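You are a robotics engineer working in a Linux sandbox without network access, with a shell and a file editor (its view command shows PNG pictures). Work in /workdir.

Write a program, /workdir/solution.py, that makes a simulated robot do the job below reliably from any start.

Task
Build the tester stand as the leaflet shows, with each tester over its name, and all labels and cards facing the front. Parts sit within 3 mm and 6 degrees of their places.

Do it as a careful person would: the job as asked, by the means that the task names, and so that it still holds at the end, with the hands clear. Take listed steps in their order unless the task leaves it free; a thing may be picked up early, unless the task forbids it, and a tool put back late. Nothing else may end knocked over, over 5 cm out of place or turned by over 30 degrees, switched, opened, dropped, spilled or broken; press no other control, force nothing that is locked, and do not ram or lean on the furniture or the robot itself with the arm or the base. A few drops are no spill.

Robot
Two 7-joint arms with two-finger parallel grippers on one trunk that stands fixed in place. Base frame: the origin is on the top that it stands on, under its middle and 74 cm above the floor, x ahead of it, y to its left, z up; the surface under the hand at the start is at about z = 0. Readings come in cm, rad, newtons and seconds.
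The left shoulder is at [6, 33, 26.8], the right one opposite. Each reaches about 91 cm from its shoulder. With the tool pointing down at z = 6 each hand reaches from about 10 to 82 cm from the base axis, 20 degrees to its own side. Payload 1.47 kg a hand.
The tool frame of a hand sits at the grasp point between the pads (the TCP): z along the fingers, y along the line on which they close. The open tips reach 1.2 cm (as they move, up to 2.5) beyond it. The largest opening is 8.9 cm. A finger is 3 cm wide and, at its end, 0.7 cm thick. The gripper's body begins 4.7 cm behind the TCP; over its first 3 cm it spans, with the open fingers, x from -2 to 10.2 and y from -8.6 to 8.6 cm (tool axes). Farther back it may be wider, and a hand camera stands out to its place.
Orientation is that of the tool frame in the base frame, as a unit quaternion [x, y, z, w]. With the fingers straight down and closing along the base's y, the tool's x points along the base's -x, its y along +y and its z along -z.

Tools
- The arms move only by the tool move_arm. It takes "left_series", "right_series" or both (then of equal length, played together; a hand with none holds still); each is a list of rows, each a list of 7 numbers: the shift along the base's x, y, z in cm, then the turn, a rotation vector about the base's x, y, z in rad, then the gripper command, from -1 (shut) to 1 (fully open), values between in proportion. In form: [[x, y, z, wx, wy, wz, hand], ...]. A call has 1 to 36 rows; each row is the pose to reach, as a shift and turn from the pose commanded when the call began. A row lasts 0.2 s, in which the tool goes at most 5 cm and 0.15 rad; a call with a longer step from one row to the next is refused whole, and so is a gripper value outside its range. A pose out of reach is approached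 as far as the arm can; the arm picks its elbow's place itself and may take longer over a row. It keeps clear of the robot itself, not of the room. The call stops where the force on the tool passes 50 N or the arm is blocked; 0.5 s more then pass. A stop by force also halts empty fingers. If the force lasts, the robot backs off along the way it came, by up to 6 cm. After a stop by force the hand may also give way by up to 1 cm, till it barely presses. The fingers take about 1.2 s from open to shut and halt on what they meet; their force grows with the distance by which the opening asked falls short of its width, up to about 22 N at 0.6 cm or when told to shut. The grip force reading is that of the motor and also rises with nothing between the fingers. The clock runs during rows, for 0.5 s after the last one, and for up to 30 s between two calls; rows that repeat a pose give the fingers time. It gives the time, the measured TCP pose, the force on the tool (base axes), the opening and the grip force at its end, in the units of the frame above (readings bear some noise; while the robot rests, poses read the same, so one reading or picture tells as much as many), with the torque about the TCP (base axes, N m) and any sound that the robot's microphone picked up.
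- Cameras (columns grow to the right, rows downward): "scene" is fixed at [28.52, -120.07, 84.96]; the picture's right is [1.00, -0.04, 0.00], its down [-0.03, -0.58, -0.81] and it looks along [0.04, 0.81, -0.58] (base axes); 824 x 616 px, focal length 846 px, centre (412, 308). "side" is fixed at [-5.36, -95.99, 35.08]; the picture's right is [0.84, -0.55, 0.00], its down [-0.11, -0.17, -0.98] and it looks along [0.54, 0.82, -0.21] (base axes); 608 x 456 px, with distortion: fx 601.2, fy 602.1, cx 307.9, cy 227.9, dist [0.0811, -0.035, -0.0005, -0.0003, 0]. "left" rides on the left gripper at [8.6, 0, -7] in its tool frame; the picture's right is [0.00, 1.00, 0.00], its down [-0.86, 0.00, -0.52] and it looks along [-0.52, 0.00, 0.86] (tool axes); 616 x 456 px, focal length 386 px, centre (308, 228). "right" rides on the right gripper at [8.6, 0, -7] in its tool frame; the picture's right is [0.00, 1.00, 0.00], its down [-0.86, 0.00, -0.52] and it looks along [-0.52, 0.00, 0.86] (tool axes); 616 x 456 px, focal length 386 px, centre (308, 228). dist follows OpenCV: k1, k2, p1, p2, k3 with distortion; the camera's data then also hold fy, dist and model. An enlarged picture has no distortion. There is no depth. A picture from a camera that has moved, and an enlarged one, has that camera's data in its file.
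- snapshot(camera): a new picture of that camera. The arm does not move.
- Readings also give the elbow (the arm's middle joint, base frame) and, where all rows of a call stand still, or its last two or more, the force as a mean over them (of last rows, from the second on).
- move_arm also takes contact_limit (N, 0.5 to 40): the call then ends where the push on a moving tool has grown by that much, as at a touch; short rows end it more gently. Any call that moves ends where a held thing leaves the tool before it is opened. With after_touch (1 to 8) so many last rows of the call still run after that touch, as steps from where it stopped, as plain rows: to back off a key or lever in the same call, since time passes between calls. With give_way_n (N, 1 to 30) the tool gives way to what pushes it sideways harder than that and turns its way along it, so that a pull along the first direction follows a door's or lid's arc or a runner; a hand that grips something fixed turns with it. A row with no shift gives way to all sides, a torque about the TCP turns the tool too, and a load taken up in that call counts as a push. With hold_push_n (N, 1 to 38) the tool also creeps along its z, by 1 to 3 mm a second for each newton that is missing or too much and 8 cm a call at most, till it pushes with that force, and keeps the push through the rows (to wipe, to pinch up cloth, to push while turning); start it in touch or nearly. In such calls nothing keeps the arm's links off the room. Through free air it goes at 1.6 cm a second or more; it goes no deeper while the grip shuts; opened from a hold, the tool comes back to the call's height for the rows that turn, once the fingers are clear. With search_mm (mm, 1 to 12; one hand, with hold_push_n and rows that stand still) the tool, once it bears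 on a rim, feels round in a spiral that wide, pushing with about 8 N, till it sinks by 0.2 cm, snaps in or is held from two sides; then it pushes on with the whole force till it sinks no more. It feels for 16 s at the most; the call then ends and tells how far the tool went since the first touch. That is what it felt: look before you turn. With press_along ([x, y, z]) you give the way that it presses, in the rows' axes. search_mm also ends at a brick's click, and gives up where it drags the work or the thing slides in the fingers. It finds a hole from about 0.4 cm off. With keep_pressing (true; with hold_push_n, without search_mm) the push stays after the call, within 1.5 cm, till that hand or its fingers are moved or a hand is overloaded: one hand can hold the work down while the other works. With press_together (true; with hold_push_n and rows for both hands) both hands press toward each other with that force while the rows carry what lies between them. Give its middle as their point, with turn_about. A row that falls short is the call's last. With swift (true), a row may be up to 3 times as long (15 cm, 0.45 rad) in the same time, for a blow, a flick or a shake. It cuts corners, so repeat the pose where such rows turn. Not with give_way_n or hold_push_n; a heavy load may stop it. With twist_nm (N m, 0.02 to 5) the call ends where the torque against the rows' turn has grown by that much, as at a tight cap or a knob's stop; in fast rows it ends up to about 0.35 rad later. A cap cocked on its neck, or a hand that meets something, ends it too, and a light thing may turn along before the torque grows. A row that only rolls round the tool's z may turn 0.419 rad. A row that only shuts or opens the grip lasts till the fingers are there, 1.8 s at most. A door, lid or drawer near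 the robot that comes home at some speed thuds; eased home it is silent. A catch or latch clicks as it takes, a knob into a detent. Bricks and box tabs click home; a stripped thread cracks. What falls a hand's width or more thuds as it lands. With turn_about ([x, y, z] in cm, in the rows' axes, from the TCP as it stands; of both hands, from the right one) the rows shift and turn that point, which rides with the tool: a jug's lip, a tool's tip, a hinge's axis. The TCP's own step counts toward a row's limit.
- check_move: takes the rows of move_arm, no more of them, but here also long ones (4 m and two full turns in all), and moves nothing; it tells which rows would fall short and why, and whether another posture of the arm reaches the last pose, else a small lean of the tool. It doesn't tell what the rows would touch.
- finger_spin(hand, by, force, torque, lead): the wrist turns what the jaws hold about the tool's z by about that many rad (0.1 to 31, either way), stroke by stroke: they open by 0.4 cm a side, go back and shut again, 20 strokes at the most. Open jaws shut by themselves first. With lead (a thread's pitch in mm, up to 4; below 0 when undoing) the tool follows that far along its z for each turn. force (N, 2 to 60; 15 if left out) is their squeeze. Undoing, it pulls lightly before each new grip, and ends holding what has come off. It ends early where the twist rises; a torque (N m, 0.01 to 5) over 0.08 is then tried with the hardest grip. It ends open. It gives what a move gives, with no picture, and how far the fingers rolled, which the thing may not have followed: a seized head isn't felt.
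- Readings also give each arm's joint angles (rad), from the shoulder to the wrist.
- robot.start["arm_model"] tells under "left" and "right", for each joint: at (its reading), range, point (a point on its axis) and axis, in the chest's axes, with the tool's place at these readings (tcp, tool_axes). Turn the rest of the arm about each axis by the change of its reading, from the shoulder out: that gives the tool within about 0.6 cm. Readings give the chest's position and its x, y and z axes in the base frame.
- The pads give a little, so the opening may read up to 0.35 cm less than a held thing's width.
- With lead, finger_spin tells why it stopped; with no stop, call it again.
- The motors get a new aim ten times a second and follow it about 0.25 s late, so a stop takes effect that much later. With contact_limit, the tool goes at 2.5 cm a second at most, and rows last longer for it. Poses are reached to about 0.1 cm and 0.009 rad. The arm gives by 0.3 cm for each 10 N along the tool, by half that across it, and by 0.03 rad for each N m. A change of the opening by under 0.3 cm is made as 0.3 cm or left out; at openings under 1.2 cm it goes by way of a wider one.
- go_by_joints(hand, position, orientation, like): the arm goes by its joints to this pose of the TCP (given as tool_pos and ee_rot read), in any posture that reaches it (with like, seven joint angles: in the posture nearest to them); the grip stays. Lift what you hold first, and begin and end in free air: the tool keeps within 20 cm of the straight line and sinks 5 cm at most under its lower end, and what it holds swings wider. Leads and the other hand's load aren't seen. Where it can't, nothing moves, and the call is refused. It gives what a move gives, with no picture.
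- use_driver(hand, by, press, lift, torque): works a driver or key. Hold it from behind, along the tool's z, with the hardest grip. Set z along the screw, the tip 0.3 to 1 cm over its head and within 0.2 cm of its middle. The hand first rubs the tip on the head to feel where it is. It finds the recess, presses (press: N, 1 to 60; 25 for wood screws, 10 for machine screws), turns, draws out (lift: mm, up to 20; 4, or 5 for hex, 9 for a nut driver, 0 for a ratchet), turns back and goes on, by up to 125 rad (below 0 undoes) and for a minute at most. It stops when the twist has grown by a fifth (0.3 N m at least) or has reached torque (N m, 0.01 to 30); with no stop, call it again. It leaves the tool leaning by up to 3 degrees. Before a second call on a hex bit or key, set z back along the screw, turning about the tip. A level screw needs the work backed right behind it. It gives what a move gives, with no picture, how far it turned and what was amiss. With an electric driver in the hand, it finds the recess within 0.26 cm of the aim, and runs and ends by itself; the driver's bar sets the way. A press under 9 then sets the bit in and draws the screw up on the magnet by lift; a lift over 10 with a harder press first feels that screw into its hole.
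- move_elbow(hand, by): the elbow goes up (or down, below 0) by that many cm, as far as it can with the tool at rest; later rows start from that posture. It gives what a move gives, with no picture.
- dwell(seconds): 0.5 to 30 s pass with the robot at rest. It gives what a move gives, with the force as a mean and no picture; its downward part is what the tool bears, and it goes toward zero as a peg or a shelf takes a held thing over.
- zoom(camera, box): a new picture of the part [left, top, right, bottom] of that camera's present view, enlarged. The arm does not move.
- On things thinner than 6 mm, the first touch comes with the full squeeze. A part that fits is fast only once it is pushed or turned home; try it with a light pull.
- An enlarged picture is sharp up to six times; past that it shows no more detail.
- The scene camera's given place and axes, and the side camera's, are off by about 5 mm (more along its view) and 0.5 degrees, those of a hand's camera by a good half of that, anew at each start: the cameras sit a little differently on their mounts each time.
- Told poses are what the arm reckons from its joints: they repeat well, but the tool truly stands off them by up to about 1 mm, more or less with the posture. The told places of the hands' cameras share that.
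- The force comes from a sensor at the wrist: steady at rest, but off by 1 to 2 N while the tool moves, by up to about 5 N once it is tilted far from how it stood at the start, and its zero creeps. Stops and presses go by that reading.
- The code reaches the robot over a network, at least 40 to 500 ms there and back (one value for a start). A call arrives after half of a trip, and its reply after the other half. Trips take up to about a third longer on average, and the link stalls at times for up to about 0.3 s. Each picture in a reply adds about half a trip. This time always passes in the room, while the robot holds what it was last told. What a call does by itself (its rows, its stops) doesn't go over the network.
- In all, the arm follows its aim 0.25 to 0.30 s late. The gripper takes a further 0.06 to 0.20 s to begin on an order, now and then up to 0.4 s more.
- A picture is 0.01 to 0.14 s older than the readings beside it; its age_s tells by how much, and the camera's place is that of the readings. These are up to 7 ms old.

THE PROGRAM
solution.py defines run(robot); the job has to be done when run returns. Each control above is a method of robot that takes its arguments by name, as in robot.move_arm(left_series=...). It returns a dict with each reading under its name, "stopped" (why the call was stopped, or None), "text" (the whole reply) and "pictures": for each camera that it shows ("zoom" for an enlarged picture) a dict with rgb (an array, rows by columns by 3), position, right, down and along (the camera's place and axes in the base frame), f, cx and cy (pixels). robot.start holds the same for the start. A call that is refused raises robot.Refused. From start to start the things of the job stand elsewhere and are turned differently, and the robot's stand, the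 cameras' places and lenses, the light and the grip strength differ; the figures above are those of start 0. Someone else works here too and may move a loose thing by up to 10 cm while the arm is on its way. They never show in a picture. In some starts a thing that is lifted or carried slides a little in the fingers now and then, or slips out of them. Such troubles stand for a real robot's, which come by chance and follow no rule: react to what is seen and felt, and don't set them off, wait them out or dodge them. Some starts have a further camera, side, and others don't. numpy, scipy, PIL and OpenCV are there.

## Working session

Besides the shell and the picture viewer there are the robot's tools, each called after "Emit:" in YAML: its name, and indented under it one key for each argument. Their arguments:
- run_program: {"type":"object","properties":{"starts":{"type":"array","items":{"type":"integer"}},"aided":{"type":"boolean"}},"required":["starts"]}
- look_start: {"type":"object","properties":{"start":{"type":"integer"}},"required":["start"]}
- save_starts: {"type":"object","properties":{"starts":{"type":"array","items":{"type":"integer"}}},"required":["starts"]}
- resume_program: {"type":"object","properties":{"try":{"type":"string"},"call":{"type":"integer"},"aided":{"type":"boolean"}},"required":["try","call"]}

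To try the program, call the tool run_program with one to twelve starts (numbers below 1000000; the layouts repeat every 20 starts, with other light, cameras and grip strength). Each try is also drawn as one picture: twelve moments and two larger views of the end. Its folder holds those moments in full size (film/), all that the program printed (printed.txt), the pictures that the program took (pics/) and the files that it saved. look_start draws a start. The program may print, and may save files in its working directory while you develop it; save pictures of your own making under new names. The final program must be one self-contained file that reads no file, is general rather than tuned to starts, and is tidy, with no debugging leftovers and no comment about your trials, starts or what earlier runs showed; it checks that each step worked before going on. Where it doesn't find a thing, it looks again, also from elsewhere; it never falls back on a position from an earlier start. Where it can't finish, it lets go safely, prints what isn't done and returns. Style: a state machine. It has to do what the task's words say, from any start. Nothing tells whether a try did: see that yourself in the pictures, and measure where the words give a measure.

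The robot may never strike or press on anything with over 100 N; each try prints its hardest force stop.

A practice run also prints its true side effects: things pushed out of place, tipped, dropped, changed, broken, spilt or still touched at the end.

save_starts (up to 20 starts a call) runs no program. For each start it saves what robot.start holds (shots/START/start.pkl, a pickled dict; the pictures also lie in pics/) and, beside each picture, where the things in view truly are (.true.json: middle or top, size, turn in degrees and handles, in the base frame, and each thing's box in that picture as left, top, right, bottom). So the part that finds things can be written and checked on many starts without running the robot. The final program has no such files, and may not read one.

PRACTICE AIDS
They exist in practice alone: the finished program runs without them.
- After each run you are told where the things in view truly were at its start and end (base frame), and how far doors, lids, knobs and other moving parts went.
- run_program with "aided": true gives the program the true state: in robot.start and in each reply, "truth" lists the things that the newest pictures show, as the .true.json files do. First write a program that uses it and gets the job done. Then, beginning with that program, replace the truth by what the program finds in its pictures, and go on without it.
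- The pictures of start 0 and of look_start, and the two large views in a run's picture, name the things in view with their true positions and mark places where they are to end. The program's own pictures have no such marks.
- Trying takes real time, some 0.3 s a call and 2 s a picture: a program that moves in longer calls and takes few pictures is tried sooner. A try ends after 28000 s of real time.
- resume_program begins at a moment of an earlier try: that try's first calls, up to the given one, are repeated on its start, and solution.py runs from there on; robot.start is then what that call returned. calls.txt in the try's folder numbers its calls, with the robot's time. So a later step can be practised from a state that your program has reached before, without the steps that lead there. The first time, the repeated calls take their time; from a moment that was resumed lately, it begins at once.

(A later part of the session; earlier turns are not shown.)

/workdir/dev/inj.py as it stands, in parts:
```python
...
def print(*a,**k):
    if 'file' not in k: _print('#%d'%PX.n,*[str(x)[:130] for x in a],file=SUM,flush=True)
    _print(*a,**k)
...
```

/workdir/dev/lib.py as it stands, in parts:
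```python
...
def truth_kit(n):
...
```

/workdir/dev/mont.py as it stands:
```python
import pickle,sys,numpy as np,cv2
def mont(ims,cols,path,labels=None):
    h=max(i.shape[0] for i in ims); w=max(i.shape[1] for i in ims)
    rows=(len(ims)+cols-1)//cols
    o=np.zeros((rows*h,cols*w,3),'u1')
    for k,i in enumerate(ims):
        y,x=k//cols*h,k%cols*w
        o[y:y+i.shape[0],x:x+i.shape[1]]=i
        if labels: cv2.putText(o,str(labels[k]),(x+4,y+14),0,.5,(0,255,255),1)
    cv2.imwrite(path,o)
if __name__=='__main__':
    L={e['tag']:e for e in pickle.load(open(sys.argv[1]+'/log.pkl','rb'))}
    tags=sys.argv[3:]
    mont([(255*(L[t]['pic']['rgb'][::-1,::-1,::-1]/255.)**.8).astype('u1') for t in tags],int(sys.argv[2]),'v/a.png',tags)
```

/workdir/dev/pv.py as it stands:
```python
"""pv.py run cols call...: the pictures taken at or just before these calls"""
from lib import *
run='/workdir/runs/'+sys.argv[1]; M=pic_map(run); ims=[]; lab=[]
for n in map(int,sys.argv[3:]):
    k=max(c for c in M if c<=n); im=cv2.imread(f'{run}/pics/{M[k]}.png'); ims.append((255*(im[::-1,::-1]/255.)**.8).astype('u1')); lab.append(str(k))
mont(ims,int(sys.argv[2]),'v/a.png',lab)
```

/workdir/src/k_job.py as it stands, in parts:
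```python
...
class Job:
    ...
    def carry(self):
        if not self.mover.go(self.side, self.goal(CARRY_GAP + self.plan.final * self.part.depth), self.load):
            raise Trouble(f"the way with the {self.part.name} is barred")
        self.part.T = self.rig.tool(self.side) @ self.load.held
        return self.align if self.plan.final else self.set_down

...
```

```bash
cd /workdir; cat src/k_job.py; cat dev/dbg.py dev/inj.py dev/build.py dev/t5.py dev/lib.py
```

```text
# ---------------------------------------------------------------- the job

ROUNDS_PER_PART = 10
PLACE_TOLERANCE, TURN_TOLERANCE = 0.3, 6.0
SLACK = 0.05
TOUCH = 4.0
HEAVIEST_PART = 2.5
FAILURE_COST = 0.4


class Job:
    """The state machine: each state is a method that returns the next one."""

    def __init__(self, robot):
        self.rig, self.kit = Rig(robot), Kit()
        self.planner = Planner(self.rig, self.kit)
        self.mover = Mover(self.rig, self.planner)
        self.eyes = Eyes(self.rig, self.kit, self.mover)
        self.part = self.plan = self.load = None
        self.surveyed, self.tare = False, 0.0
        self.rounds = collections.Counter()

    def run(self):
        state = self.survey
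        while state:
            try:
                state = state()
            except (Trouble, self.rig.robot.Refused) as trouble:
                print(f"Trouble: {trouble}.")
                state = self.recover

    @property
    def side(self):
        return self.plan.side

    def spend_round(self, what, limit):
        self.rounds[what] += 1
        return self.rounds[what] <= limit

    def survey(self):
        """Calibrates both cameras on the stand and finds the boards and parts."""
        kit, eyes = self.kit, self.eyes
        for side, board in zip(SIDES, (kit.card_board, kit.tester_board)):
            self.mover.park(other(side))
            for _ in range(3):
                eyes.find(kit.stand, [side])
                if eyes.calibrate(side):
                    break
            else:
                raise Trouble("the stand can't be measured")
            views = eyes.hunt(board, kit.likely_place(board), [side])
            for part in kit.parts:
                if kit.home(part) is board:
                    eyes.search(part, views, board.middle())
        for part in kit.parts:
            if not part.known:
                eyes.find(part)
        self.surveyed = True
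        return self.choose

    def choose(self):
        """Takes up the first step of the leaflet that is not done."""
        self.part = next((part for part in self.kit.parts if not part.seated), None)
        if self.part is None:
            return self.review
        return self.locate if self.spend_round(self.part, ROUNDS_PER_PART) else self.finish

    def locate(self):
        part = self.part
        self.eyes.find(part)
        if part.fallen:
            self.eyes.inspect(part)
        if part.label and not self.eyes.read_label(part):
            raise Trouble(f"the front of the {part.name} can't be told")
        if self.in_place(part) and self.seat([part], self.eyes.front_pictures([part])):
            return self.choose
        return self.make_plan

    def in_place(self, part):
        distance, angle = min(apart(part.T, self.kit.seat_line(part, seat)) for seat in self.planner.seats(part))
        return distance < PLACE_TOLERANCE and angle < TURN_TOLERANCE

    def seat(self, parts, views):
        """Notes which of the parts the pictures show in place. Returns whether all are."""
        seen = self.eyes.measure_seated(parts, views)
        for part in parts:
            part.on_stand = inverse(self.kit.stand.T) @ part.T if part in seen and self.in_place(part) else None
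            if not part.seated:
                print(f"The {part.name} is not seen in its place.")
        return all(part.seated for part in parts)

    def make_plan(self):
        for side in SIDES:
            self.mover.park(side)
        for plan in self.planner.plans(self.part, self.rounds["relays", self.part]):
            if self.planner.workable(self.part, plan):
                self.plan, self.part.T = plan, plan.start
                return self.approach
        raise Trouble(f"no hand can take the {self.part.name}")

    def hover(self):
        return self.planner.hover(self.part, self.part.T, self.plan.grasp)

    def approach(self):
        """Brings the open hand over the part and makes sure that nothing there was moved meanwhile."""
        part, side, eyes = self.part, self.side, self.eyes
        self.rig.grip(side, self.plan.grasp.approach_opening)
        if not self.mover.go(side, self.hover(), roll=self.plan.roll):
            raise Trouble(f"the way to the {part.name} is barred")
        if not eyes.track(side, part):
            print(f"The {part.name} is not where it was.")
            eyes.hunt(part, part.middle())
            return self.choose
        views = [self.rig.snapshot(side)]
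        strays = [thing for thing in self.kit.things(part) if eyes.has_strayed(thing, views)
                  and thing not in (self.kit.card_board, self.kit.tester_board)]
        if strays and self.spend_round(("strays", part), 1):
            eyes.take_stock(nearer_first(strays[0].middle()), strays[0].middle())
            return self.choose
        return self.drag if isinstance(self.plan.grasp, Touch) else self.take

    def drag(self):
        rig, part, side, plan = self.rig, self.part, self.side, self.plan
        self.mover.nudge(side, self.hover())
        touch = part.T @ plan.grasp.tool
        if rig.feel(side, raised(touch, 0.8), 0.5, TOUCH) or not rig.feel(side, raised(touch, -0.8), 0.1, TOUCH - 1):
            raise Trouble(f"the fingers missed the {part.name}")
        here, move = rig.tool(side), plan.goal @ inverse(plan.start)
        rig.rub(side, move @ here)
        part.T, part.views = rig.tool(side) @ inverse(here) @ part.T, []
        self.rise(side)
        return self.choose

    def take(self):
        rig, part, grasp, side = self.rig, self.part, self.plan.grasp, self.side
        self.mover.nudge(side, self.hover())
        target = part.T @ grasp.tool
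        touched = rig.feel(side, target, 0.5, TOUCH + 1)
        if touched and rig.tool(side)[2, 3] > target[2, 3] + 0.4:
            raise Trouble(f"the fingers met something at the {part.name}")
        if not self.eyes.track(side, part) or apart(target, part.T @ grasp.tool)[0] > 0.6:
            raise Trouble(f"the {part.name} is not between the fingers")
        target = part.T @ grasp.tool
        target[2, 3] = rig.tool(side)[2, 3] + (0.25 if touched else max(-0.1, target[2, 3] - rig.tool(side)[2, 3]))
        if apart(rig.tool(side), target)[0] > 0.08:
            self.mover.nudge(side, target)
        self.tare = rig.weight(side)
        rig.grip(side, 0.0)
        if not self.grips():
            raise Trouble(f"the grip on the {part.name} missed")
        held = inverse(rig.tool(side)) @ part.T
        self.load = Load(part, grasp, held, held, part.T)
        self.mover.working, part.views = side, []
        return self.lift

    def lift(self):
        rig, side = self.rig, self.side
        stopped = rig.feel(side, raised(rig.tool(side), self.planner.lift_height(self.part, self.part.T)), 0.5, 12)
        if stopped:
            raise Trouble(f"lifting the {self.part.name} ended early: {stopped}")
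        if rig.weight(side) - self.tare > HEAVIEST_PART:
            rig.feel(side, self.load.origin @ inverse(self.load.held), 0.2, TOUCH)
            self.let_go()
            raise Trouble(f"the {self.part.name} was caught on something")
        if not self.holds():
            raise Trouble(f"the {self.part.name} did not come up")
        return self.carry

    def grips(self):
        """Whether the shut fingers stand as far apart as the part is wide."""
        return abs(self.rig.width(self.side) - self.plan.grasp.width + 0.15) < 0.45

    def holds(self):
        return self.grips() and self.eyes.check_load(self.side, self.load)

    def goal(self, height):
        """The tool pose that has the part that high over where it is to go."""
        goal = self.kit.seat_line(self.part, self.plan.goal) if self.plan.final else self.plan.goal
        return raised(goal, height) @ inverse(self.load.held)

    def carry(self):
        if not self.mover.go(self.side, self.goal(CARRY_GAP + self.plan.final * self.part.depth), self.load):
            raise Trouble(f"the way with the {self.part.name} is barred")
        self.part.T = self.rig.tool(self.side) @ self.load.held
        return self.align if self.plan.final else self.set_down

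    def miss(self):
        """How far the part's foot is from lying straight over its mouth."""
        wanted = self.kit.seat_line(self.part, self.plan.goal)
        foot = self.part.corners[::2]
        now = self.rig.tool(self.side) @ self.load.held
        return np.linalg.norm((carry(now, foot) - carry(wanted, foot))[:, :2], axis=1).max()

    def align(self):
        """Measures the part against its seat and corrects till it hangs straight over it."""
        part, side, azimuths = self.part, self.side, [45, 8]
        for round_ in range(5):
            if not (self.eyes.measure_load(side, self.load, azimuths) and self.grips()):
                raise Trouble(f"the {part.name} is not in the hand")
            azimuths.reverse()
            if not self.mover.make_room(side, [Leg(self.rig.tool(side), self.goal(part.drop))]):
                raise Trouble(f"the {side} arm can't bring the {part.name} down to its seat")
            first_miss = self.miss()
            for _ in range(5 if round_ else 2):
                if round_ and self.miss() < SLACK:
                    break
                self.mover.nudge(side, self.goal(part.depth + HOVER_GAP))
            if round_ and first_miss < 3 * SLACK:
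                return self.insert
        raise Trouble(f"the {part.name} does not come to rest over its seat")

    def insert(self):
        """Lowers the part, slowly through the mouth and onto the seat, till it bears."""
        rig, part, side = self.rig, self.part, self.side
        start = rig.tool(side)
        height = start[2, 3] - self.goal(0)[2, 3]
        end = part.drop or -0.3
        heights = [height]
        while heights[-1] > end:
            slow = heights[-1] > part.depth - 0.4 or heights[-1] < 0.8
            heights.append(max(end, heights[-1] - (0.1 if slow else 0.35)))
        rig.play(side, [raised(start, h - height) for h in heights[1:]], contact_limit=TOUCH)
        left = rig.tool(side)[2, 3] - self.goal(0)[2, 3]
        if left < part.drop + 0.25:
            return self.release
        if not self.spend_round(part, ROUNDS_PER_PART):
            raise Trouble(f"the {part.name} does not go in")
        rig.feel(side, start, 0.4, 12)
        return self.align

    def set_down(self):
        rig, side = self.rig, self.side
        if not self.holds():
            raise Trouble(f"the {self.part.name} is not in the hand")
        self.rounds["relays", self.part] += 1
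        self.mover.nudge(side, self.goal(CARRY_GAP))
        rig.feel(side, self.goal(0.6), 0.5, TOUCH)
        rig.feel(side, self.goal(-0.5), 0.1, TOUCH)
        self.let_go()
        self.mover.working = None
        return self.choose

    def let_go(self):
        rig, part, side, grasp = self.rig, self.part, self.side, self.load.grasp
        part.T = rig.tool(side) @ self.load.held
        rig.grip(side, grasp.release_opening)
        self.load = None
        self.rise(side)

    def rise(self, side):
        here = self.rig.tool(side)
        self.rig.feel(side, raised(here, self.hover()[2, 3] - here[2, 3]), 0.5, TOUCH + 2)

    def release(self):
        self.let_go()
        return self.verify

    def verify(self):
        part = self.part
        part.T = self.kit.seat_line(part, self.plan.goal)
        sides = [self.side] + [other(self.side)] * self.eyes.watch_seat(other(self.side), part, 45)
        self.seat([part], [view for side in sides for view in self.eyes.seat_pictures(side, part)])
        self.mover.working = None
        return self.choose

    def review(self):
        """Looks the finished stand over from the front; what is amiss is taken up again."""
        kit = self.kit
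        self.eyes.find(kit.stand)
        views = self.eyes.front_pictures(kit.parts)
        self.seat(kit.parts, views)
        for part, view in zip(itertools.cycle([kit.stand, *kit.parts]), views):
            if part in kit.parts and part.label and shows_print(view, part, kit.things(part)) is False:
                print(f"The {part.name} does not face the front.")
                part.on_stand = None
        done = all(part.seated for part in kit.parts)
        return self.finish if done or not self.spend_round("review", 2) else self.choose

    def recover(self):
        """Goes on with a part that is still held, or else gets the hands clear and looks anew."""
        if not self.spend_round("recover", 12):
            return self.finish
        if self.load and self.holds():
            self.withdraw(self.side)
            self.eyes.find(self.kit.stand, [other(self.side)])
            return self.carry
        lost, self.load, self.mover.working = self.load, None, None
        if self.plan:
            self.plan.grasp.cost += FAILURE_COST
        for side in SIDES:
            if self.rig.opening[side] == 0:
                self.rig.grip(side, self.plan.grasp.release_opening)
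            self.withdraw(side)
        if lost:
            return self.assess
        return self.choose if self.surveyed else self.survey

    def assess(self):
        """Finds a part that fell, and checks the seated ones, which it may have hit."""
        self.eyes.hunt(self.part, self.rig.tool(self.side)[:3, 3])
        seated = [part for part in self.kit.parts if part.seated]
        if seated:
            self.seat(seated, self.eyes.front_pictures(seated))
        return self.choose

    def withdraw(self, side):
        here = self.rig.tool(side)
        if here[2, 3] < 22:
            self.rig.feel(side, raised(here, 22 - here[2, 3]), 0.5, 12)

    def put_back(self):
        """Returns a held part to where it was taken from or, failing that, lowers it where it is."""
        with contextlib.suppress(Trouble):
            self.mover.go(self.side, raised(self.load.origin, 4.5) @ inverse(self.load.held), self.load)
        here = self.rig.tool(self.side)
        self.rig.feel(self.side, raised(here, -(here @ self.load.held)[2, 3]), 0.3, TOUCH)
        self.let_go()

    def finish(self):
        self.mover.working = None
        with contextlib.suppress(Trouble, self.rig.robot.Refused):
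            if self.load:
                self.put_back()
            for side in SIDES:
                self.mover.park(side)
        undone = [part.name for part in self.kit.parts if not part.seated]
        print("Not done: " + ", ".join(undone) + "." if undone else "The tester stand is built.")


def run(robot):
    Job(robot).run()
import pickle, time, json
np.set_printoptions(precision=2,suppress=True,linewidth=170)
_LOG=open('log.txt','w')
_ARM=open('arm.txt','w')
def log(*a): print(*a,file=_LOG,flush=True)
def show(T): return '%s y%.1f t%.1f'%(np.round(T[:3,3],2),heading(T),tilt(T))
NAMES={'stand':'tester stand','night lotion':'night lotion tester','foot talc':'foot talc tester','hand lotion':'hand lotion tester','left post':'grooved post','right post':'grooved post'}
class Proxy:
    def __init__(s,r): s.r=r; s.start=r.start; s.Refused=r.Refused; s.n=0; s.truth={}; s.take(r.start); s.t=0
    def take(s,rep):
        new={}
        for t in rep.get('truth') or []: new.setdefault(t['name'],[]).append(t)
        s.truth.update(new)
    def __getattr__(s,name):
        def call(**k):
            s.n+=1; rep=getattr(s.r,name)(**k); s.take(rep); s.t=rep.get('time_s',s.t)
            for p in (rep.get('pictures') or {}).values(): p['id']='%03d_%s'%(s.n,'zoom' if name=='zoom' else k.get('camera'))
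            if name=='check_move' and 'fall short' in rep['text']: log('      #%d short'%s.n,rep['text'][:150])
            if name in('move_arm','go_by_joints','move_elbow'):
                h='left' if 'left_series' in k or k.get('hand')=='left' else 'right'
                print(s.n,name,h,rep[h+'_tool_pos'],'yaw %.0f'%hand_yaw(pose(turn=Rotation.from_quat(rep[h+'_ee_rot']).as_matrix())),'q',np.degrees(rep[h+'_joint angles']).round().astype(int),'elbow',rep[h+'_elbow'],'easy %.0f'%JOB.planner.easy_roll(h,pose(rep[h+'_tool_pos'],Rotation.from_quat(rep[h+'_ee_rot']).as_matrix())),file=_ARM,flush=True)
                if rep['stopped'] or 'contact_limit' in k or 'sound' in rep['text']:
                    log('      #%d %s %s'%(s.n,name,h),rep[h+'_tool_pos'],'F',rep[h+'_contact_force'],'w',rep[h+'_grip_width'],(rep['stopped'] or '')[:75],{a:b for a,b in rep.items() if 'sound' in a} or '')
            return rep
        return call
def true_of(thing):
    c=PX.truth.get(NAMES.get(thing.name,thing.name))
    return min(c,key=lambda t:np.linalg.norm(np.array(t['centre'])-thing.middle())) if c else None
def versus(thing):
    t=true_of(thing)
    if not t: return ''
    o='err %s'%np.round(thing.middle()-t['centre'],2)
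    if t.get('yaw') is not None: o+=' dyaw %.1f'%wrapped(heading(thing.T)-t['yaw'])
    return o+(' ttilt %s'%t['tilt'] if t.get('tilt') else '')
def draw(view,things,others=()):
    im=np.ascontiguousarray((255*(view.rgb[:,:,::-1]/255.)**.8).astype('u1'))
    for t in things:
        m=EdgeMatch(view,t,.15,list(things)+list(others))
        if not len(m.local): continue
        close=(m.belief*(np.abs(m.found)<np.maximum(.05*m.scale,1)[:,None])).max(1)
        for p,c in zip(m.pixels,close): cv2.circle(im,(int(p[0]*8),int(p[1]*8)),8,(0,255,0) if c>.4 else (0,0,255),-1,cv2.LINE_AA,3)
    return im[::-1,::-1].copy()
VIEWS=[]; REC=[]
_vinit=View.__init__
def _vi(s,picture,*a,**k):
    _vinit(s,picture,*a,**k); s.id=picture.get('id'); s.truth=dict(PX.truth)
    if s.id: VIEWS.append(s)
View.__init__=_vi
def record(tag,things,views):
    kit=JOB.kit
    REC.append(dict(tag=tag,n=PX.n,things=[t.name for t in things],poses={t.name:t.T.copy() for t in kit.things()+list(things)},
        views=[dict(id=v.id,white=v.mount.white,mount=v.mount.T.copy(),error=v.error.T.copy(),side=v.side,hands=[(h.T,h.shape.boxes[0][0][1]*2,len(h.shape.boxes)) for h in v.limbs[:2]],arms=[a.balls for a in v.limbs[2:]],truth=v.truth) for v in views]))
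    del VIEWS[:-26]
    for v in VIEWS: v.blurs.clear()
def wrap(name,things_of):
    f=getattr(Eyes,name)
    def g(s,*a,**k):
        first=PX.n; r=None
        try:
            r=f(s,*a,**k); return r
        finally:
            things=things_of(s,*a); views=a[1] if name=='measure_seated' else [v for v in VIEWS if int(v.id.split('_')[0])>first]
            record(name,things,views)
            for t in things: log('    #%d %s %s %s -> %s'%(PX.n,name,t.name,a[0] if isinstance(a[0],str) else '',r if name!='measure_seated' else t in (r or [])),show(t.T),versus(t),'sup',[round(float(support([v],t,s.kit.things(t))),2) for v in views] if len(views)<10 else round(support(views,t,s.kit.things(t)),2))
    setattr(Eyes,name,g)
wrap('track',lambda s,side,t:[t]); wrap('calibrate',lambda s,side:[s.kit.stand])
wrap('measure_load',lambda s,side,load,*a:[load.part,s.kit.stand,*s.kit.mates(load.part)]); wrap('measure_seated',lambda s,parts,*a:[*parts,s.kit.stand])
wrap('inspect',lambda s,p:[p]); wrap('check_load',lambda s,side,load:[load.part])
_strayed=Eyes.has_strayed
def _st(s,thing,views):
    r=_strayed(s,thing,views)
    if r: record('strayed',[thing],views); log('    #%d STRAYED'%PX.n,thing.name,versus(thing),[round(float(support([v],thing,s.kit.things(thing),.2)),2) for v in views])
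    return r
Eyes.has_strayed=_st
_search=Eyes.search
def _se(s,thing,views,near):
    t0=time.process_time(); r=_search(s,thing,views,near); record('search',[thing],views); REC[-1]['near']=near; REC[-1]['ok']=r
    log('    #%d search %s -> %s'%(PX.n,thing.name,r),show(thing.T),versus(thing),'sup %.2f'%support(views,thing,s.kit.things(thing),least=.45),'cpu %.0f'%(time.process_time()-t0)); return r
Eyes.search=_se
_ink=ink
def ink(view,part,others):
    r=_ink(view,part,others); record('label',[part],[view]); log('    #%d ink'%PX.n,part.name,r and round(float(r),3)); return r
def wrap_state(name):
    f=getattr(Job,name)
    def g(s,*a):
        log('#%d t=%.0f rt=%.0f %s %s'%(PX.n,PX.t,time.time()-T0,name.upper(),s.part.name if s.part else ''))
        try: r=f(s,*a)
        except Exception as e: log('  TROUBLE',e); raise
        if name=='make_plan':
            p=s.plan; g=p.grasp.tool
            log('  plan',p.side,'cost %.1f w %.1f yaw %.0f>%.0f lean %.0f'%(p.cost,p.grasp.width,hand_yaw(s.part.T@g),hand_yaw(p.goal@g),np.degrees(np.arcsin(-g[2,0]))),'final' if p.final else 'relay '+show(p.goal))
        if name=='take' and s.load: log('  width %.2f'%s.rig.width(s.side),'held-nominal',step_between(inverse(s.load.grasp.tool),s.load.held)*[1,1,1,57,57,57])
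        if name=='lift': log('  weight %.1f'%(s.rig.weight(s.side)-s.tare))
        if name=='align' and s.load: log('  miss %.3f'%s.miss(),'held-nominal',step_between(inverse(s.load.grasp.tool),s.load.held)*[1,1,1,57,57,57])
        if name=='insert' and s.load: log('  left %.2f'%(s.rig.tool(s.side)[2,3]-s.goal(0)[2,3]))
        if name=='verify': log('  on stand',step_between(s.part.seat,inverse(s.kit.stand.T)@s.part.T)*[1,1,1,57,57,57])
        if name=='survey': log('  mounts',[step_between(np.eye(4),s.rig.mount[h].T)*[1,1,1,57,57,57] for h in SIDES])
        return r
    setattr(Job,name,g)
for _n,_f in list(vars(Job).items()):
    if callable(_f) and _f.__code__.co_argcount==1 and _n not in('run','miss','let_go','holds','put_back','hover','grips'): wrap_state(_n)
def run(robot):
    global PX,JOB,T0
    T0=time.time(); PX=Proxy(robot); JOB=Job(PX)
    try: JOB.run()
    finally: pickle.dump(REC,open('rec.pkl','wb')); log('END cpu %.0f rss %.0f MB'%(time.process_time(),__import__('resource').getrusage(0).ru_maxrss/1e3))
# injection harness: DROPS = {part name: count}; PHASES = weights for lift, carry, align
import random
RNG=random.Random(); ARMED=[None]; LEFT=dict(DROPS); SKIPPED=set(); SUM=open('sum.txt','w')
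def note(*a): print('#%d'%PX.n,*a,file=SUM,flush=True); log('  ***',*a)
def truth_line(part):
    t=true_of(part); return t and '%s yaw %s tilt %s'%(t['centre'],t.get('yaw'),t.get('tilt'))
def slip(rig,side):
    rig.grip(side,rig.width(side)+1.0); rig.play(side,[rig.tool(side)]*2); rig.grip(side,0.0)
def fire(job,phase):
    if ARMED[0]==phase:
        ARMED[0]=None; LEFT[job.part.name]-=1; job.rounds.clear(); note('DROP',job.part.name,phase); return True
_take=Job.take
def take(s):
    r=_take(s)
    ARMED[0]=RNG.choices(('lift','carry','align'),PHASES)[0] if LEFT.get(s.part.name,0)>0 and s.plan.final else None
    return r
Job.take=take
_holds=Job.holds
def holds(s):
    if fire(s,'lift'): slip(s.rig,s.side)
    return _holds(s)
Job.holds=holds
_follow=Rig.follow
def follow(rig,side,legs,*a,**k):
    if JOB.load and side==JOB.side and fire(JOB,'carry'):
        poses=[T for leg in legs for T in leg.eased(*GENTLE)]; n=RNG.randrange(1,len(poses)); first=max(0,n-8)
        if first: rig.play(side,poses[:first])
        rows=rig.rows(side,rig.tool(side),poses[first:n+3])
        for row in rows[n-first:]: row[6]=2*min(OPEN,rig.width(side)+1.5)/OPEN-1
        rig.reply=rig.robot.move_arm(**{side+'_series':rows}); rig.grip(side,0.0)
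        return 'injected: the held thing left the tool'
    return _follow(rig,side,legs,*a,**k)
Rig.follow=follow
_measure=Eyes.measure_load
def measure_load(s,side,load,*a):
    if ARMED[0]=='align' and RNG.random()<.7 and fire(JOB,'align'): slip(s.rig,side); raise Trouble('injected: left the tool')
    return _measure(s,side,load,*a)
Eyes.measure_load=measure_load
_plan=Job.make_plan
def make_plan(s):
    r=_plan(s); p=s.plan
    note('plan',s.part.name,truth_line(s.part),type(p.grasp).__name__,p.side,'final' if p.final else 'to '+show(p.goal)); return r
Job.make_plan=make_plan
_recover=Job.recover
def recover(s):
    if time.time()-T0>CAP: note('CAP'); return None
    s.rounds['recover']=0; return _recover(s)
Job.recover=recover
_print=print
def print(*a,**k):
    if 'file' not in k: _print('#%d'%PX.n,*[str(x)[:130] for x in a],file=SUM,flush=True)
    _print(*a,**k)
_choose=Job.choose
def choose(s):
    part=next((p for p in s.kit.parts if not p.seated),None)
    if time.time()-T0>CAP or s.rounds['noplan',part]>=2 or s.rounds[part]>7:
        note('GIVE UP',part and part.name,part and truth_line(part)); return None
    if not any(LEFT.values()) and all(p.seated for p in s.kit.parts if p.name in DROPS): note('ALL DONE'); return None
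    return _choose(s)
Job.choose=choose
_mp=Job.make_plan
def make_plan2(s):
    try: return _mp(s)
    except Trouble: s.rounds['noplan',s.part]+=1; raise
Job.make_plan=make_plan2
"""build.py [tail.py ...]: concatenates src/ (and dev tails) into solution.py"""
import glob,sys,os
os.chdir('/workdir')
s=''.join(open(f).read() for f in sorted(glob.glob('src/*.py')))
for t in sys.argv[1:]:
    s+='\n\n'+(open('dev/'+t).read() if t.endswith('.py') else t)+'\n'
open('solution.py','w').write(s)
compile(s,'solution.py','exec')
print(len(s.splitlines()),'lines')
"""t5.py run call: plans offline for the part last looked at before that call"""
exec(open('/workdir/dev/lib.py').read())
run,n=sys.argv[1],int(sys.argv[2])
R=[r for r in pickle.load(open('/workdir/runs/'+run+'/rec.pkl','rb')) if r['n']<=n]; r=R[-1]
kit=rec_kit(r); part=[p for p in kit.parts if p.name==r['things'][0]][0]
for p in kit.parts:
    if apart(p.T,kit.seat_line(p,p.T))[0]<.3: p.on_stand=inverse(kit.stand.T)@p.T
rig=Rig(Fake(int(run.split('start')[1])%20)); pl=Planner(rig,kit); print(part.name,show(part.T))
def desc(p):
    g=p.grasp.tool; t=p.start@g
    return '%s %s%.1f at%.1f yaw %.0f>%.0f tilt %.0f'%(type(p.grasp).__name__,p.side[0].upper(),p.cost,g[2,3],hand_yaw(t),hand_yaw(p.goal@g),180-tilt(t))+('' if p.final else ' @'+show(p.goal)+' | '+desc(p.sequels[0]))
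t0=time.time(); last=None; k=0
for i,p in enumerate(pl.plans(part,0)):
    key=type(p.grasp),p.final,p.final or tilt(p.goal)>20
    k=k+1 if key==last else 0; last=key
    if k<2: print(i,'%.0fs'%(time.time()-t0),desc(p))
print('end %.0fs'%(time.time()-t0))
import glob,sys,os,pickle,time,json
exec(compile(''.join(open(f).read() for f in sorted(glob.glob('/workdir/src/*.py'))),'all','exec'))
sys.path.insert(0,'/workdir/dev')
from mont import mont
np.set_printoptions(precision=2,suppress=True,linewidth=170)
def show(T): return '%s yaw %.1f tilt %.1f'%(np.round(T[:3,3],2),heading(T),tilt(T))
class Fake:
    class Refused(Exception): pass
    def __init__(s,n): s.start=pickle.load(open(f'/workdir/shots/{n}/start.pkl','rb'))
    def check_move(s,**k): return {'text':''}
NAMES={'stand':'tester stand','night lotion':'night lotion tester','foot talc':'foot talc tester','hand lotion':'hand lotion tester'}
def truth_kit(n):
    T={}
    for f in glob.glob(f'/workdir/shots/{n}/pics/*.true.json'):
        for t in json.load(open(f))['things']: T[t['name'],tuple(t['centre'])]=t
    kit=Kit()
    posts=sorted((t for t in T.values() if t['name']=='grooved post'),key=lambda t:t['centre'][1])
    for th in (kit.stand,kit.card_board,kit.tester_board,*kit.parts):
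        c=[t for t in T.values() if t['name']==NAMES.get(th.name,th.name)]
        if th in kit.posts: c=posts[kit.posts.index(th):][:1]
        if not c or c[0].get('yaw') is None: continue
        t=c[0]; th.T=pose((*t['centre'][:2],t['foot_top_z'][0]))@spin(EZ,t['yaw']); th.known=True
    return kit
@functools.lru_cache(None)
def pic_map(run):
    calls=[int(l.split()[0]) for l in open(run+'/calls.txt') if l.split()[-1] in('zoom','snapshot')]
    files=sorted((os.path.basename(f)[:-4] for f in glob.glob(run+'/pics/*.png') if not os.path.basename(f).startswith('000')),key=lambda f:int(f.split('_')[0]))
    assert len(calls)==len(files),(len(calls),len(files))
    return dict(zip(calls,files))
def load_pic(run,id):
    id=pic_map(run)[int(id.split('_')[0])]
    j=json.load(open(f'{run}/pics/{id}.json')); j['rgb']=cv2.imread(f'{run}/pics/{id}.png')[:,:,::-1]; return j
def load_view(run,v,with_error=True):
    hands=[Placed(T,gripper_shape(w,n==len(gripper_boxes(3.0)))) for T,w,n in v['hands']]
    for b in v.get('arms',()): a=Arm(b[:2]); a.balls=b; hands.append(a)
    m=Mount(); m.T=v['mount'].copy(); m.white=v.get('white'); o=View(load_pic(run,v['id']),v.get('side'),m,Placed(v['error'].copy()) if with_error else None,hands); o.id=v['id']; o.truth=v['truth']; return o
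def rec_kit(r):
    kit=Kit()
    for t in (kit.stand,kit.card_board,kit.tester_board,*kit.parts):
        if t.name in r['poses']: t.T=r['poses'][t.name].copy(); t.known=True
    return kit
def draw(view,things,others=(),flip=True):
    im=np.ascontiguousarray((255*(view.rgb[:,:,::-1]/255.)**.8).astype('u1'))
    for t in things:
        m=EdgeMatch(view,t,.15,list(things)+list(others))
        if not len(m.local): continue
        close=(m.belief*(np.abs(m.found)<np.maximum(.05*m.scale,1)[:,None])).max(1)
        for p,c in zip(m.pixels,close): cv2.circle(im,(int(p[0]*8),int(p[1]*8)),8,(0,255,0) if c>.4 else (0,0,255),-1,cv2.LINE_AA,3)
    return im[::-1,::-1].copy() if flip else im
def snapshots(run):
    """full snapshots of a run with the last poses known in it"""
    R=pickle.load(open(run+'/rec.pkl','rb')); seen=set(); out=[]
    for r in R:
        for v in r['views']:
            if v['id'] not in seen and 'zoom' not in v['id']: seen.add(v['id']); out.append((r,v))
    return R,out
def whites(run,R):
    kit=rec_kit(R[-1]); W={}
    for side,r in zip(SIDES,[r for r in R if r['tag']=='calibrate']):
        P=carry(kit.stand.T,[(x,y,2.4) for x in(-7,-4,4,7) for y in(-3,3)])
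        W[side]=np.median(np.vstack([sample(w.rgb,w.project(P)[0]) for w in (load_view(run,v) for v in r['views'])]),0)
    return W
```

```bash
cd /workdir; mkdir -p old/src_031; cp src/* old/src_031/; python3 dev/build.py
```

```text
2368 lines
```

Emit:
run_program:
  starts: [114,118,110,111]

```text
start 114: the program ran to its end; ended at 974 s after 576 calls; force stops 0; side effects: none; picture: runs/032_start114/film.png
truly, at the start (base frame, cm): tester stand middle [24.0, 0.1, 1.2], turned -100.0 degrees; plinth middle [18.6, -18.5, 2.2], turned -124.0 degrees; night lotion tester middle [31.5, -28.2, 5.9], turned -79.0 degrees; hand lotion tester middle [25.6, -31.2, 5.4], turned -136.0 degrees; foot talc tester middle [29.8, -19.1, 4.8], turned -79.0 degrees; grooved post middle [26.1, 32.7, 5.8], turned -96.0 degrees; grooved post middle [24.9, 19.7, 5.8], turned -96.0 degrees; header card middle [32.1, 25.5, 9.3], turned -96.0 degrees; price ticket middle [20.2, 26.7, 2.7], turned -96.0 degrees; baby t-shirt middle [49.1, 3.0, 3.8], its own corners (two of the hem, then the upper outer ends) [[44.3, -0.6, 0.6], [47.6, 0.8, 0.6], [57.3, -2.1, 1.1], [45.5, 12.2, 0.5]], the middle of its top edge [57.2, 7.5, 1.1], 24% lying open; tester stand leaflet middle [51.7, -35.8, 13.3], turned -80.0 degrees; linen basket middle [48.5, 4.0, 3.5], turned -90.0 degrees; card board middle [26.0, 26.1, 1.9], turned -96.0 degrees; tester board middle [25.9, -24.4, 0.3], turned -79.0 degrees
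truly, at the end (base frame, cm): tester stand middle [24.0, 0.1, 1.2], turned -100.0 degrees; plinth middle [23.8, 0.2, 3.2], turned 80.0 degrees; night lotion tester middle [36.0, -22.1, 1.4], turned -2.0 degrees; hand lotion tester middle [25.6, -31.2, 5.4], turned -136.0 degrees; foot talc tester middle [29.8, -19.1, 4.8], turned -79.0 degrees; grooved post middle [29.6, 8.4, 5.4], turned -100.0 degrees; grooved post middle [26.6, -9.6, 5.4], turned -100.0 degrees; header card middle [28.1, -0.7, 10.9], turned -100.0 degrees; price ticket middle [20.2, 26.7, 2.7], turned -96.0 degrees; pump head middle [26.0, -72.0, 18.9], turned -90.0 degrees; screw collar middle [26.0, -70.0, 13.5], turned -90.0 degrees; lotion pump middle [26.0, -70.0, 12.0], turned -90.0 degrees; tester stand leaflet middle [51.7, -35.8, 13.3], turned -80.0 degrees; bulk lotion bottle middle [26.0, -70.0, 6.9], turned -90.0 degrees
Trouble: the left hand was stopped on its way: stopped in row 11 (left hand): the held thing left the tool; the commanded pose is now the measured one.
Trouble: no hand can take the night lotion.
Trouble: no hand can take the night lotion.
Trouble: no hand can take the night lotion.
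Trouble: no hand can take the night lotion.
Trouble: no hand can take the night lotion.
Trouble: no hand can take the night lotion.
Trouble: no hand can take the night lotion.
Trouble: no hand can take the night lotion.
Trouble: no hand can take the night lotion.
Not done: night lotion, foot talc, hand lotion, price ticket.

start 118: the program ran to its end; ended at 1103 s after 782 calls; force stops 0; side effects: none; picture: runs/032_start118/film.png
truly, at the start (base frame, cm): tester stand middle [29.3, -2.7, 1.2], turned -85.0 degrees; plinth middle [30.2, -23.8, 2.2], turned 1.0 degrees; night lotion tester middle [36.9, -32.2, 5.9], turned -86.0 degrees; hand lotion tester middle [27.3, -33.0, 5.4], turned -86.0 degrees; foot talc tester middle [36.2, -23.0, 4.8], turned -86.0 degrees; grooved post middle [30.8, 30.7, 5.8], turned -92.0 degrees; grooved post middle [30.5, 17.7, 5.8], turned -92.0 degrees; header card middle [37.4, 24.1, 9.3], turned -92.0 degrees; price ticket middle [25.4, 24.4, 2.7], turned -92.0 degrees; tester stand leaflet middle [58.9, -40.0, 13.3], turned -82.0 degrees; tester board middle [31.7, -27.8, 0.3], turned -86.0 degrees; baby t-shirt middle [54.1, -2.0, 3.8], its own corners (two of the hem, then the upper outer ends) [[49.3, -5.6, 0.6], [52.6, -4.2, 0.6], [62.3, -7.1, 1.1], [50.5, 7.2, 0.5]], the middle of its top edge [62.2, 2.5, 1.1], 24% lying open; card board middle [31.2, 24.2, 1.9], turned -92.0 degrees; linen basket middle [53.5, -1.0, 3.5], turned -90.0 degrees
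truly, at the end (base frame, cm): tester stand middle [29.3, -2.7, 1.2], turned -85.0 degrees; plinth middle [29.1, -2.7, 3.2], turned -85.0 degrees; night lotion tester middle [29.1, -2.8, 8.6], turned -85.0 degrees; hand lotion tester middle [28.6, 4.4, 5.7], turned -84.0 degrees; foot talc tester middle [29.7, -9.9, 5.1], turned -85.0 degrees; grooved post middle [32.8, 6.8, 5.4], turned -85.0 degrees; grooved post middle [34.3, -11.5, 5.4], turned -85.0 degrees; header card middle [33.5, -2.5, 10.9], turned -85.0 degrees; price ticket middle [25.0, -3.0, 3.1], turned -86.0 degrees; pump head middle [31.0, -77.0, 18.9], turned -90.0 degrees; screw collar middle [31.0, -75.0, 13.5], turned -90.0 degrees; lotion pump middle [31.0, -75.0, 12.0], turned -90.0 degrees; tester stand leaflet middle [58.9, -40.0, 13.3], turned -82.0 degrees; bulk lotion bottle middle [31.0, -75.0, 6.9], turned -90.0 degrees; tester board middle [31.7, -27.8, 0.3], turned -86.0 degrees
The tester stand is built.

start 110: the program ran to its end; ended at 1225 s after 739 calls; force stops 0; side effects: none; picture: runs/032_start110/film.png
truly, at the start (base frame, cm): tester stand middle [27.1, -8.1, 1.2], turned -93.0 degrees; plinth middle [23.2, -30.4, 2.2], turned -179.0 degrees; night lotion tester middle [35.6, -38.9, 5.9], turned -166.0 degrees; hand lotion tester middle [26.7, -38.3, 5.4], turned -90.0 degrees; foot talc tester middle [34.3, -28.3, 4.8], turned -7.0 degrees; grooved post middle [30.4, 26.2, 5.8], turned -89.0 degrees; grooved post middle [30.7, 13.2, 5.8], turned -89.0 degrees; header card middle [37.2, 19.8, 9.3], turned -89.0 degrees; price ticket middle [25.2, 19.5, 2.7], turned -89.0 degrees; card board middle [31.0, 19.7, 1.9], turned -89.0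 degrees; baby t-shirt middle [54.1, -7.0, 3.8], its own corners (two of the hem, then the upper outer ends) [[49.3, -10.6, 0.6], [52.6, -9.2, 0.6], [62.3, -12.1, 1.1], [50.5, 2.2, 0.5]], the middle of its top edge [62.2, -2.5, 1.1], 24% lying open; linen basket middle [53.5, -6.0, 3.5], turned -90.0 degrees; tester stand leaflet middle [58.1, -44.8, 13.3], turned -86.0 degrees; tester board middle [31.5, -33.5, 0.3], turned -90.0 degrees
truly, at the end (base frame, cm): tester stand middle [27.1, -8.1, 1.2], turned -93.0 degrees; plinth middle [26.9, -8.2, 3.2], turned -94.0 degrees; night lotion tester middle [27.0, -8.1, 8.6], turned -93.0 degrees; hand lotion tester middle [27.4, -1.0, 5.7], turned -93.0 degrees; foot talc tester middle [26.5, -15.3, 5.1], turned -92.0 degrees; grooved post middle [31.8, 0.8, 5.4], turned -92.0 degrees; grooved post middle [30.7, -17.5, 5.4], turned -93.0 degrees; header card middle [31.3, -8.5, 10.9], turned -93.0 degrees; price ticket middle [22.7, -7.9, 3.1], turned -93.0 degrees; pump head middle [31.0, -82.0, 18.9], turned -90.0 degrees; tester stand leaflet middle [58.1, -44.8, 13.3], turned -86.0 degrees; screw collar middle [31.0, -80.0, 13.5], turned -90.0 degrees; lotion pump middle [31.0, -80.0, 12.0], turned -90.0 degrees; tester board middle [31.5, -33.5, 0.3], turned -90.0 degrees
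The tester stand is built.

start 111: the program ran to its end; ended at 1101 s after 847 calls; force stops 0; side effects: none; picture: runs/032_start111/film.png
truly, at the start (base frame, cm): tester stand middle [23.4, -3.6, 1.2], turned -76.0 degrees; plinth middle [23.8, -23.0, 2.2], turned -56.0 degrees; night lotion tester middle [31.0, -31.6, 5.9], turned 45.0 degrees; hand lotion tester middle [23.1, -35.2, 5.4], turned -75.0 degrees; foot talc tester middle [30.0, -23.7, 4.8], turned -75.0 degrees; grooved post middle [26.0, 28.0, 5.8], turned -90.0 degrees; grooved post middle [26.0, 15.0, 5.8], turned -90.0 degrees; header card middle [32.7, 21.5, 9.3], turned -90.0 degrees; price ticket middle [20.7, 21.5, 2.7], turned -90.0 degrees; tester stand leaflet middle [52.5, -40.5, 13.3], turned -86.0 degrees; tester board middle [26.5, -29.3, 0.3], turned -75.0 degrees; baby t-shirt middle [49.1, -2.0, 3.8], its own corners (two of the hem, then the upper outer ends) [[44.3, -5.6, 0.6], [47.6, -4.2, 0.6], [57.3, -7.1, 1.1], [45.5, 7.2, 0.5]], the middle of its top edge [57.2, 2.5, 1.1], 24% lying open; linen basket middle [48.5, -1.0, 3.5], turned -90.0 degrees; card board middle [26.5, 21.5, 1.9], turned -90.0 degrees
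truly, at the end (base frame, cm): tester stand middle [23.4, -3.6, 1.2], turned -76.0 degrees; plinth middle [23.2, -3.7, 3.2], turned -76.0 degrees; night lotion tester middle [23.1, -3.8, 8.6], turned -75.0 degrees; hand lotion tester middle [21.5, 3.4, 5.7], turned -76.0 degrees; foot talc tester middle [24.8, -10.7, 5.1], turned -77.0 degrees; grooved post middle [25.3, 6.2, 5.4], turned -79.0 degrees; grooved post middle [29.6, -11.5, 5.4], turned -76.0 degrees; header card middle [27.4, -2.6, 10.9], turned -76.0 degrees; price ticket middle [19.1, -4.7, 3.1], turned -76.0 degrees; pump head middle [26.0, -77.0, 18.9], turned -90.0 degrees; tester stand leaflet middle [52.5, -40.5, 13.3], turned -86.0 degrees; screw collar middle [26.0, -75.0, 13.5], turned -90.0 degrees; lotion pump middle [26.0, -75.0, 12.0], turned -90.0 degrees; bulk lotion bottle middle [26.0, -75.0, 6.9], turned -90.0 degrees; tester board middle [26.5, -29.3, 0.3], turned -75.0 degrees
The tester stand is built.
```

View /workdir/runs/032_start114/film.png

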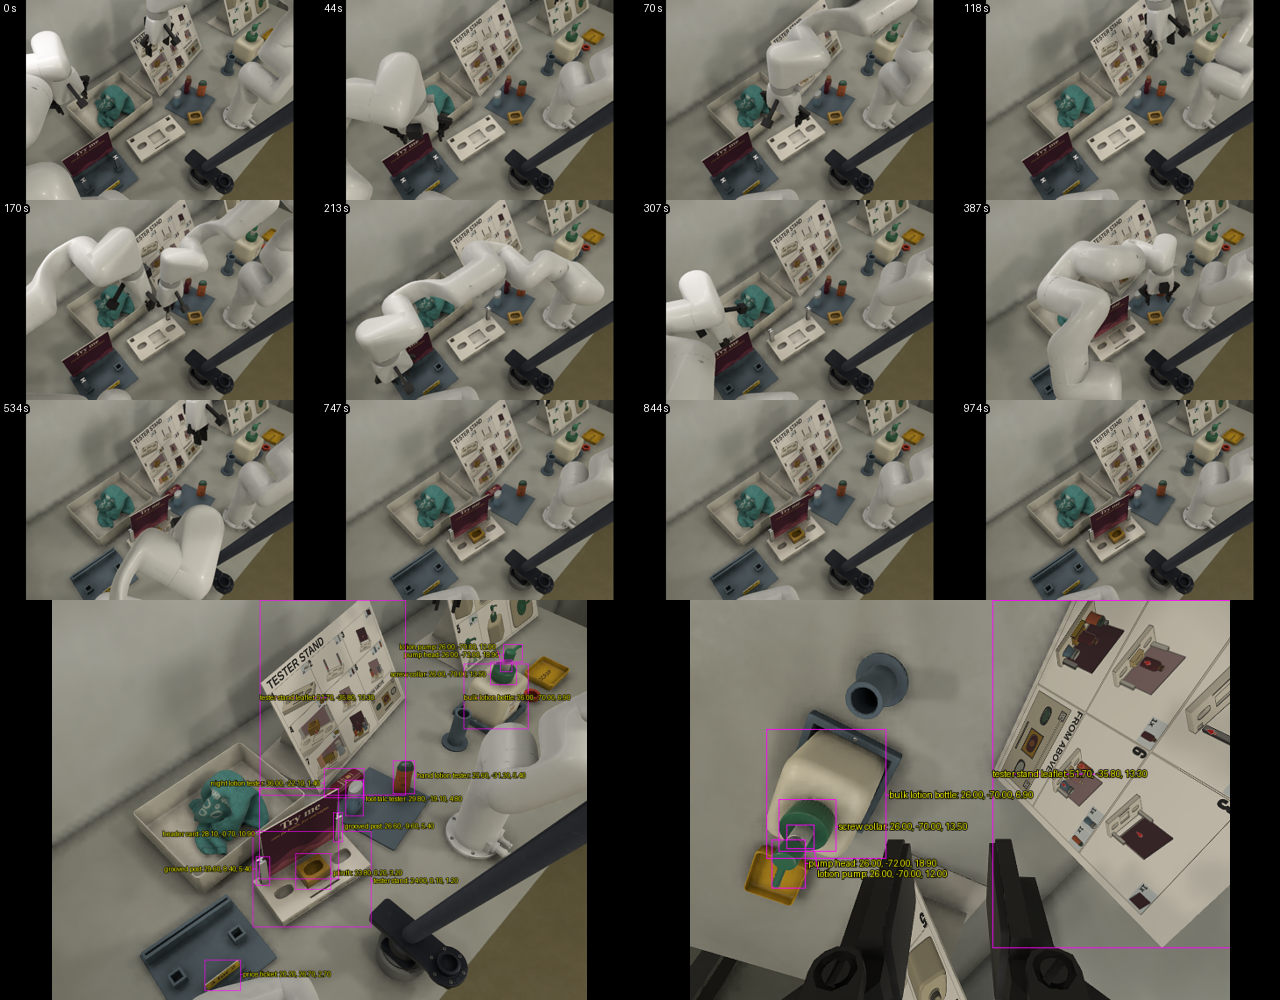

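```bash
cd /workdir; ls runs/032_start114; ls runs/032_start114/pics | tail -12; grep -n "left the tool" -r runs/032_start114/*.txt | head; tail -5 runs/032_start114/calls.txt
```

```text
calls.txt
film
film.png
pics
printed.txt
solution.py
605_zoom.json
605_zoom.png
612_zoom.json
612_zoom.png
615_zoom.json
615_zoom.png
619_zoom.json
619_zoom.png
623_zoom.json
623_zoom.png
626_zoom.json
626_zoom.png
runs/032_start114/printed.txt:1:Trouble: the left hand was stopped on its way: stopped in row 11 (left hand): the held thing left the tool; the commanded pose is now the measured one.
572 968.4 s check_move
573 970.2 s move_arm
574 970.3 s zoom
575 970.5 s check_move
576 974.4 s move_arm
```

```bash
cd /workdir; cat > dev/b1.py <<'E'
exec(open('/workdir/dev/lib.py').read())
for n in range(20):
    T={}
    for f in glob.glob(f'/workdir/shots/{n}/pics/*.true.json'):
        for t in json.load(open(f))['things']: T[t['name']]=t
    kit=truth_kit(n)
    mx=[carry(b.T,b.corners)[:,0].max().round(1) if b.known else None for b in (kit.card_board,kit.stand,kit.tester_board)]
    print(n,'maxx',np.array(mx,float),'st',kit.stand.T[:2,3],'tb',kit.tester_board.T[:2,3],*['%s %s %s %s|'%(k[-7:],T[k]['centre'][:2],T[k].get('size') if n==0 else '',T[k].get('yaw')) for k in ('linen basket','tester stand leaflet') if k in T])
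    if n==0: print({k:(v['centre'],v.get('size')) for k,v in T.items()})
E
python3 dev/b1.py; python3 dev/pv.py 032_start114 2 574 570 2>&1 | tail -1; ls runs/032_start114/pics | grep -v zoom | tail -12
```

```text
0 maxx [40.2 33.4 40. ] st [27.4 -1.3] tb [ 31.5 -23.5]  basket [53.5, 4.0] [30.0, 23.0, 7.0] -90.0| leaflet [60.8, -35.9] [42.0, 19.3, 26.5] -92.0|
{'tester stand': ([27.4, -1.3, 1.2], [22.4, 11.2, 2.4]), 'plinth': ([25.0, -17.7, 2.2], [5.8, 4.4, 3.2]), 'night lotion tester': ([36.3, -28.3, 5.9], [4.1, 2.5, 10.6]), 'hand lotion tester': ([26.7, -28.3, 5.4], [3.9, 2.2, 9.6]), 'foot talc tester': ([36.3, -19.0, 4.8], [4.3, 2.6, 8.4]), 'grooved post': ([30.3, 22.4, 5.8], [1.6, 1.4, 10.0]), 'header card': ([37.3, 28.5, 9.3], [17.6, 0.3, 17.0]), 'price ticket': ([25.4, 29.2, 2.7], [7.0, 0.2, 3.8]), 'tester board': ([31.5, -23.5, 0.3], [18.0, 17.0, 0.6]), 'tester stand leaflet': ([60.8, -35.9, 13.3], [42.0, 19.3, 26.5]), 'baby t-shirt': ([54.1, 3.0, 3.8], None), 'card board': ([31.2, 28.9, 1.9], [20.0, 17.0, 3.8]), 'linen basket': ([53.5, 4.0, 3.5], [30.0, 23.0, 7.0])}
1 maxx [35.1 29.6 35. ] st [22.7 -5.2] tb [ 26.5 -28.5]  basket [48.5, -1.0]  -90.0| leaflet [51.7, -41.4]  -92.0|
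2 maxx [39.8 39.6 39. ] st [33.   6.6] tb [ 28.9 -18.9]  basket [53.5, 9.0]  -90.0| leaflet [51.6, -33.2]  -92.0|
3 maxx [35.3 31.9 35.4] st [25.7  0.7] tb [ 26.9 -21.9]  basket [48.5, 4.0]  -90.0| leaflet [53.0, -38.6]  -99.0|
4 maxx [35.2 30.4 34. ] st [22.6 -2.9] tb [ 24.9 -26.6]  basket [48.5, -1.0]  -90.0| leaflet [47.9, -39.7]  -97.0|
5 maxx [35.  29.2 35.4] st [23.4 13.5] tb [ 26.1 -12.3]  basket [48.5, 14.0]  -90.0| leaflet [54.7, -24.9]  -95.0|
6 maxx [30.  25.8 30. ] st [18.9  0.8] tb [ 21.5 -23.5]  basket [43.5, 4.0]  -90.0| leaflet [48.5, -38.2]  -83.0|
7 maxx [35.  33.7 34.6] st [26.1  2.7] tb [ 24.9 -22.5]  basket [48.5, 4.0]  -90.0| leaflet [54.2, -37.7]  -79.0|
8 maxx [39.6 39.4 36.3] st [33.4  8.2] tb [ 27.6 -19.2]  basket [53.5, 9.0]  -90.0| leaflet [56.8, -33.2]  -84.0|
9 maxx [35.3 31.9 32.6] st [25.   0.3] tb [ 23.9 -23.9]  basket [48.5, 4.0]  -90.0| leaflet [52.3, -37.2]  -77.0|
10 maxx [39.7 33.3 40. ] st [27.1 -8.1] tb [ 31.5 -33.5]  basket [53.5, -6.0]  -90.0| leaflet [58.1, -44.8]  -86.0|
11 maxx [35.  31.5 37. ] st [23.4 -3.6] tb [ 26.5 -29.3]  basket [48.5, -1.0]  -90.0| leaflet [52.5, -40.5]  -86.0|
12 maxx [40.  37.5 40.4] st [31.7 -2.9] tb [ 30.9 -26.8]  basket [53.5, -1.0]  -90.0| leaflet [56.0, -41.1]  -80.0|
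13 maxx [35.1 32.5 35.3] st [26.5  2.4] tb [ 25.9 -22.9]  basket [48.5, 4.0]  -90.0| leaflet [49.7, -39.9]  -91.0|
14 maxx [35.5 31.5 36. ] st [24.   0.1] tb [ 25.9 -24.4]  basket [48.5, 4.0]  -90.0| leaflet [51.7, -35.8]  -80.0|
15 maxx [34.2 33.5 35.4] st [27.1 -9.4] tb [ 26.7 -33.9]  basket [48.5, -6.0]  -90.0| leaflet [50.8, -45.2]  -99.0|
16 maxx [40.  36.1 40. ] st [28.5  5.4] tb [ 31.5 -18.5]  basket [53.5, 9.0]  -90.0| leaflet [56.5, -31.6]  -102.0|
17 maxx [35.3 29.3 33.3] st [22.6  1.6] tb [ 24.6 -23.4]  basket [48.5, 4.0]  -90.0| leaflet [53.6, -36.8]  -78.0|
18 maxx [40.  35.9 40.8] st [29.3 -2.7] tb [ 31.7 -27.8]  basket [53.5, -1.0]  -90.0| leaflet [58.9, -40.0]  -82.0|
19 maxx [35.  34.7 33.5] st [28.3  0.4] tb [ 24.7 -23.1]  basket [48.5, 4.0]  -90.0| leaflet [50.6, -36.5]  -85.0|
347_left.json
347_left.png
362_left.json
362_left.png
399_left.json
399_left.png
417_right.json
417_right.png
422_right.json
422_right.png
426_right.json
426_right.png
```

```bash
cd /workdir; python3 - <<'E'
import cv2,glob,numpy as np
d='runs/032_start114/pics/'
fs=[d+f for f in ('417_right.png','422_right.png','426_right.png')]
import os
al=sorted([f for f in glob.glob(d+'*.png') if 'zoom' not in f and 'scene' not in f and 'side' not in f])
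print([os.path.basename(f) for f in al])
ims=[cv2.imread(f)[::-1,::-1] for f in fs+al[2:5]]
ims=[(255*(i/255.)**.8).astype('u1') for i in ims]
cv2.imwrite('v/a.png',np.vstack([np.hstack(ims[:3]),np.hstack(ims[3:6])]))
E
```

```text
['000_left.png', '000_right.png', '006_left.png', '009_left.png', '013_left.png', '032_left.png', '037_left.png', '042_left.png', '070_right.png', '075_right.png', '080_right.png', '106_right.png', '127_right.png', '144_right.png', '174_right.png', '198_right.png', '212_right.png', '253_left.png', '254_left.png', '257_left.png', '261_left.png', '268_right.png', '273_right.png', '276_left.png', '294_left.png', '326_left.png', '347_left.png', '362_left.png', '399_left.png', '417_right.png', '422_right.png', '426_right.png']
```

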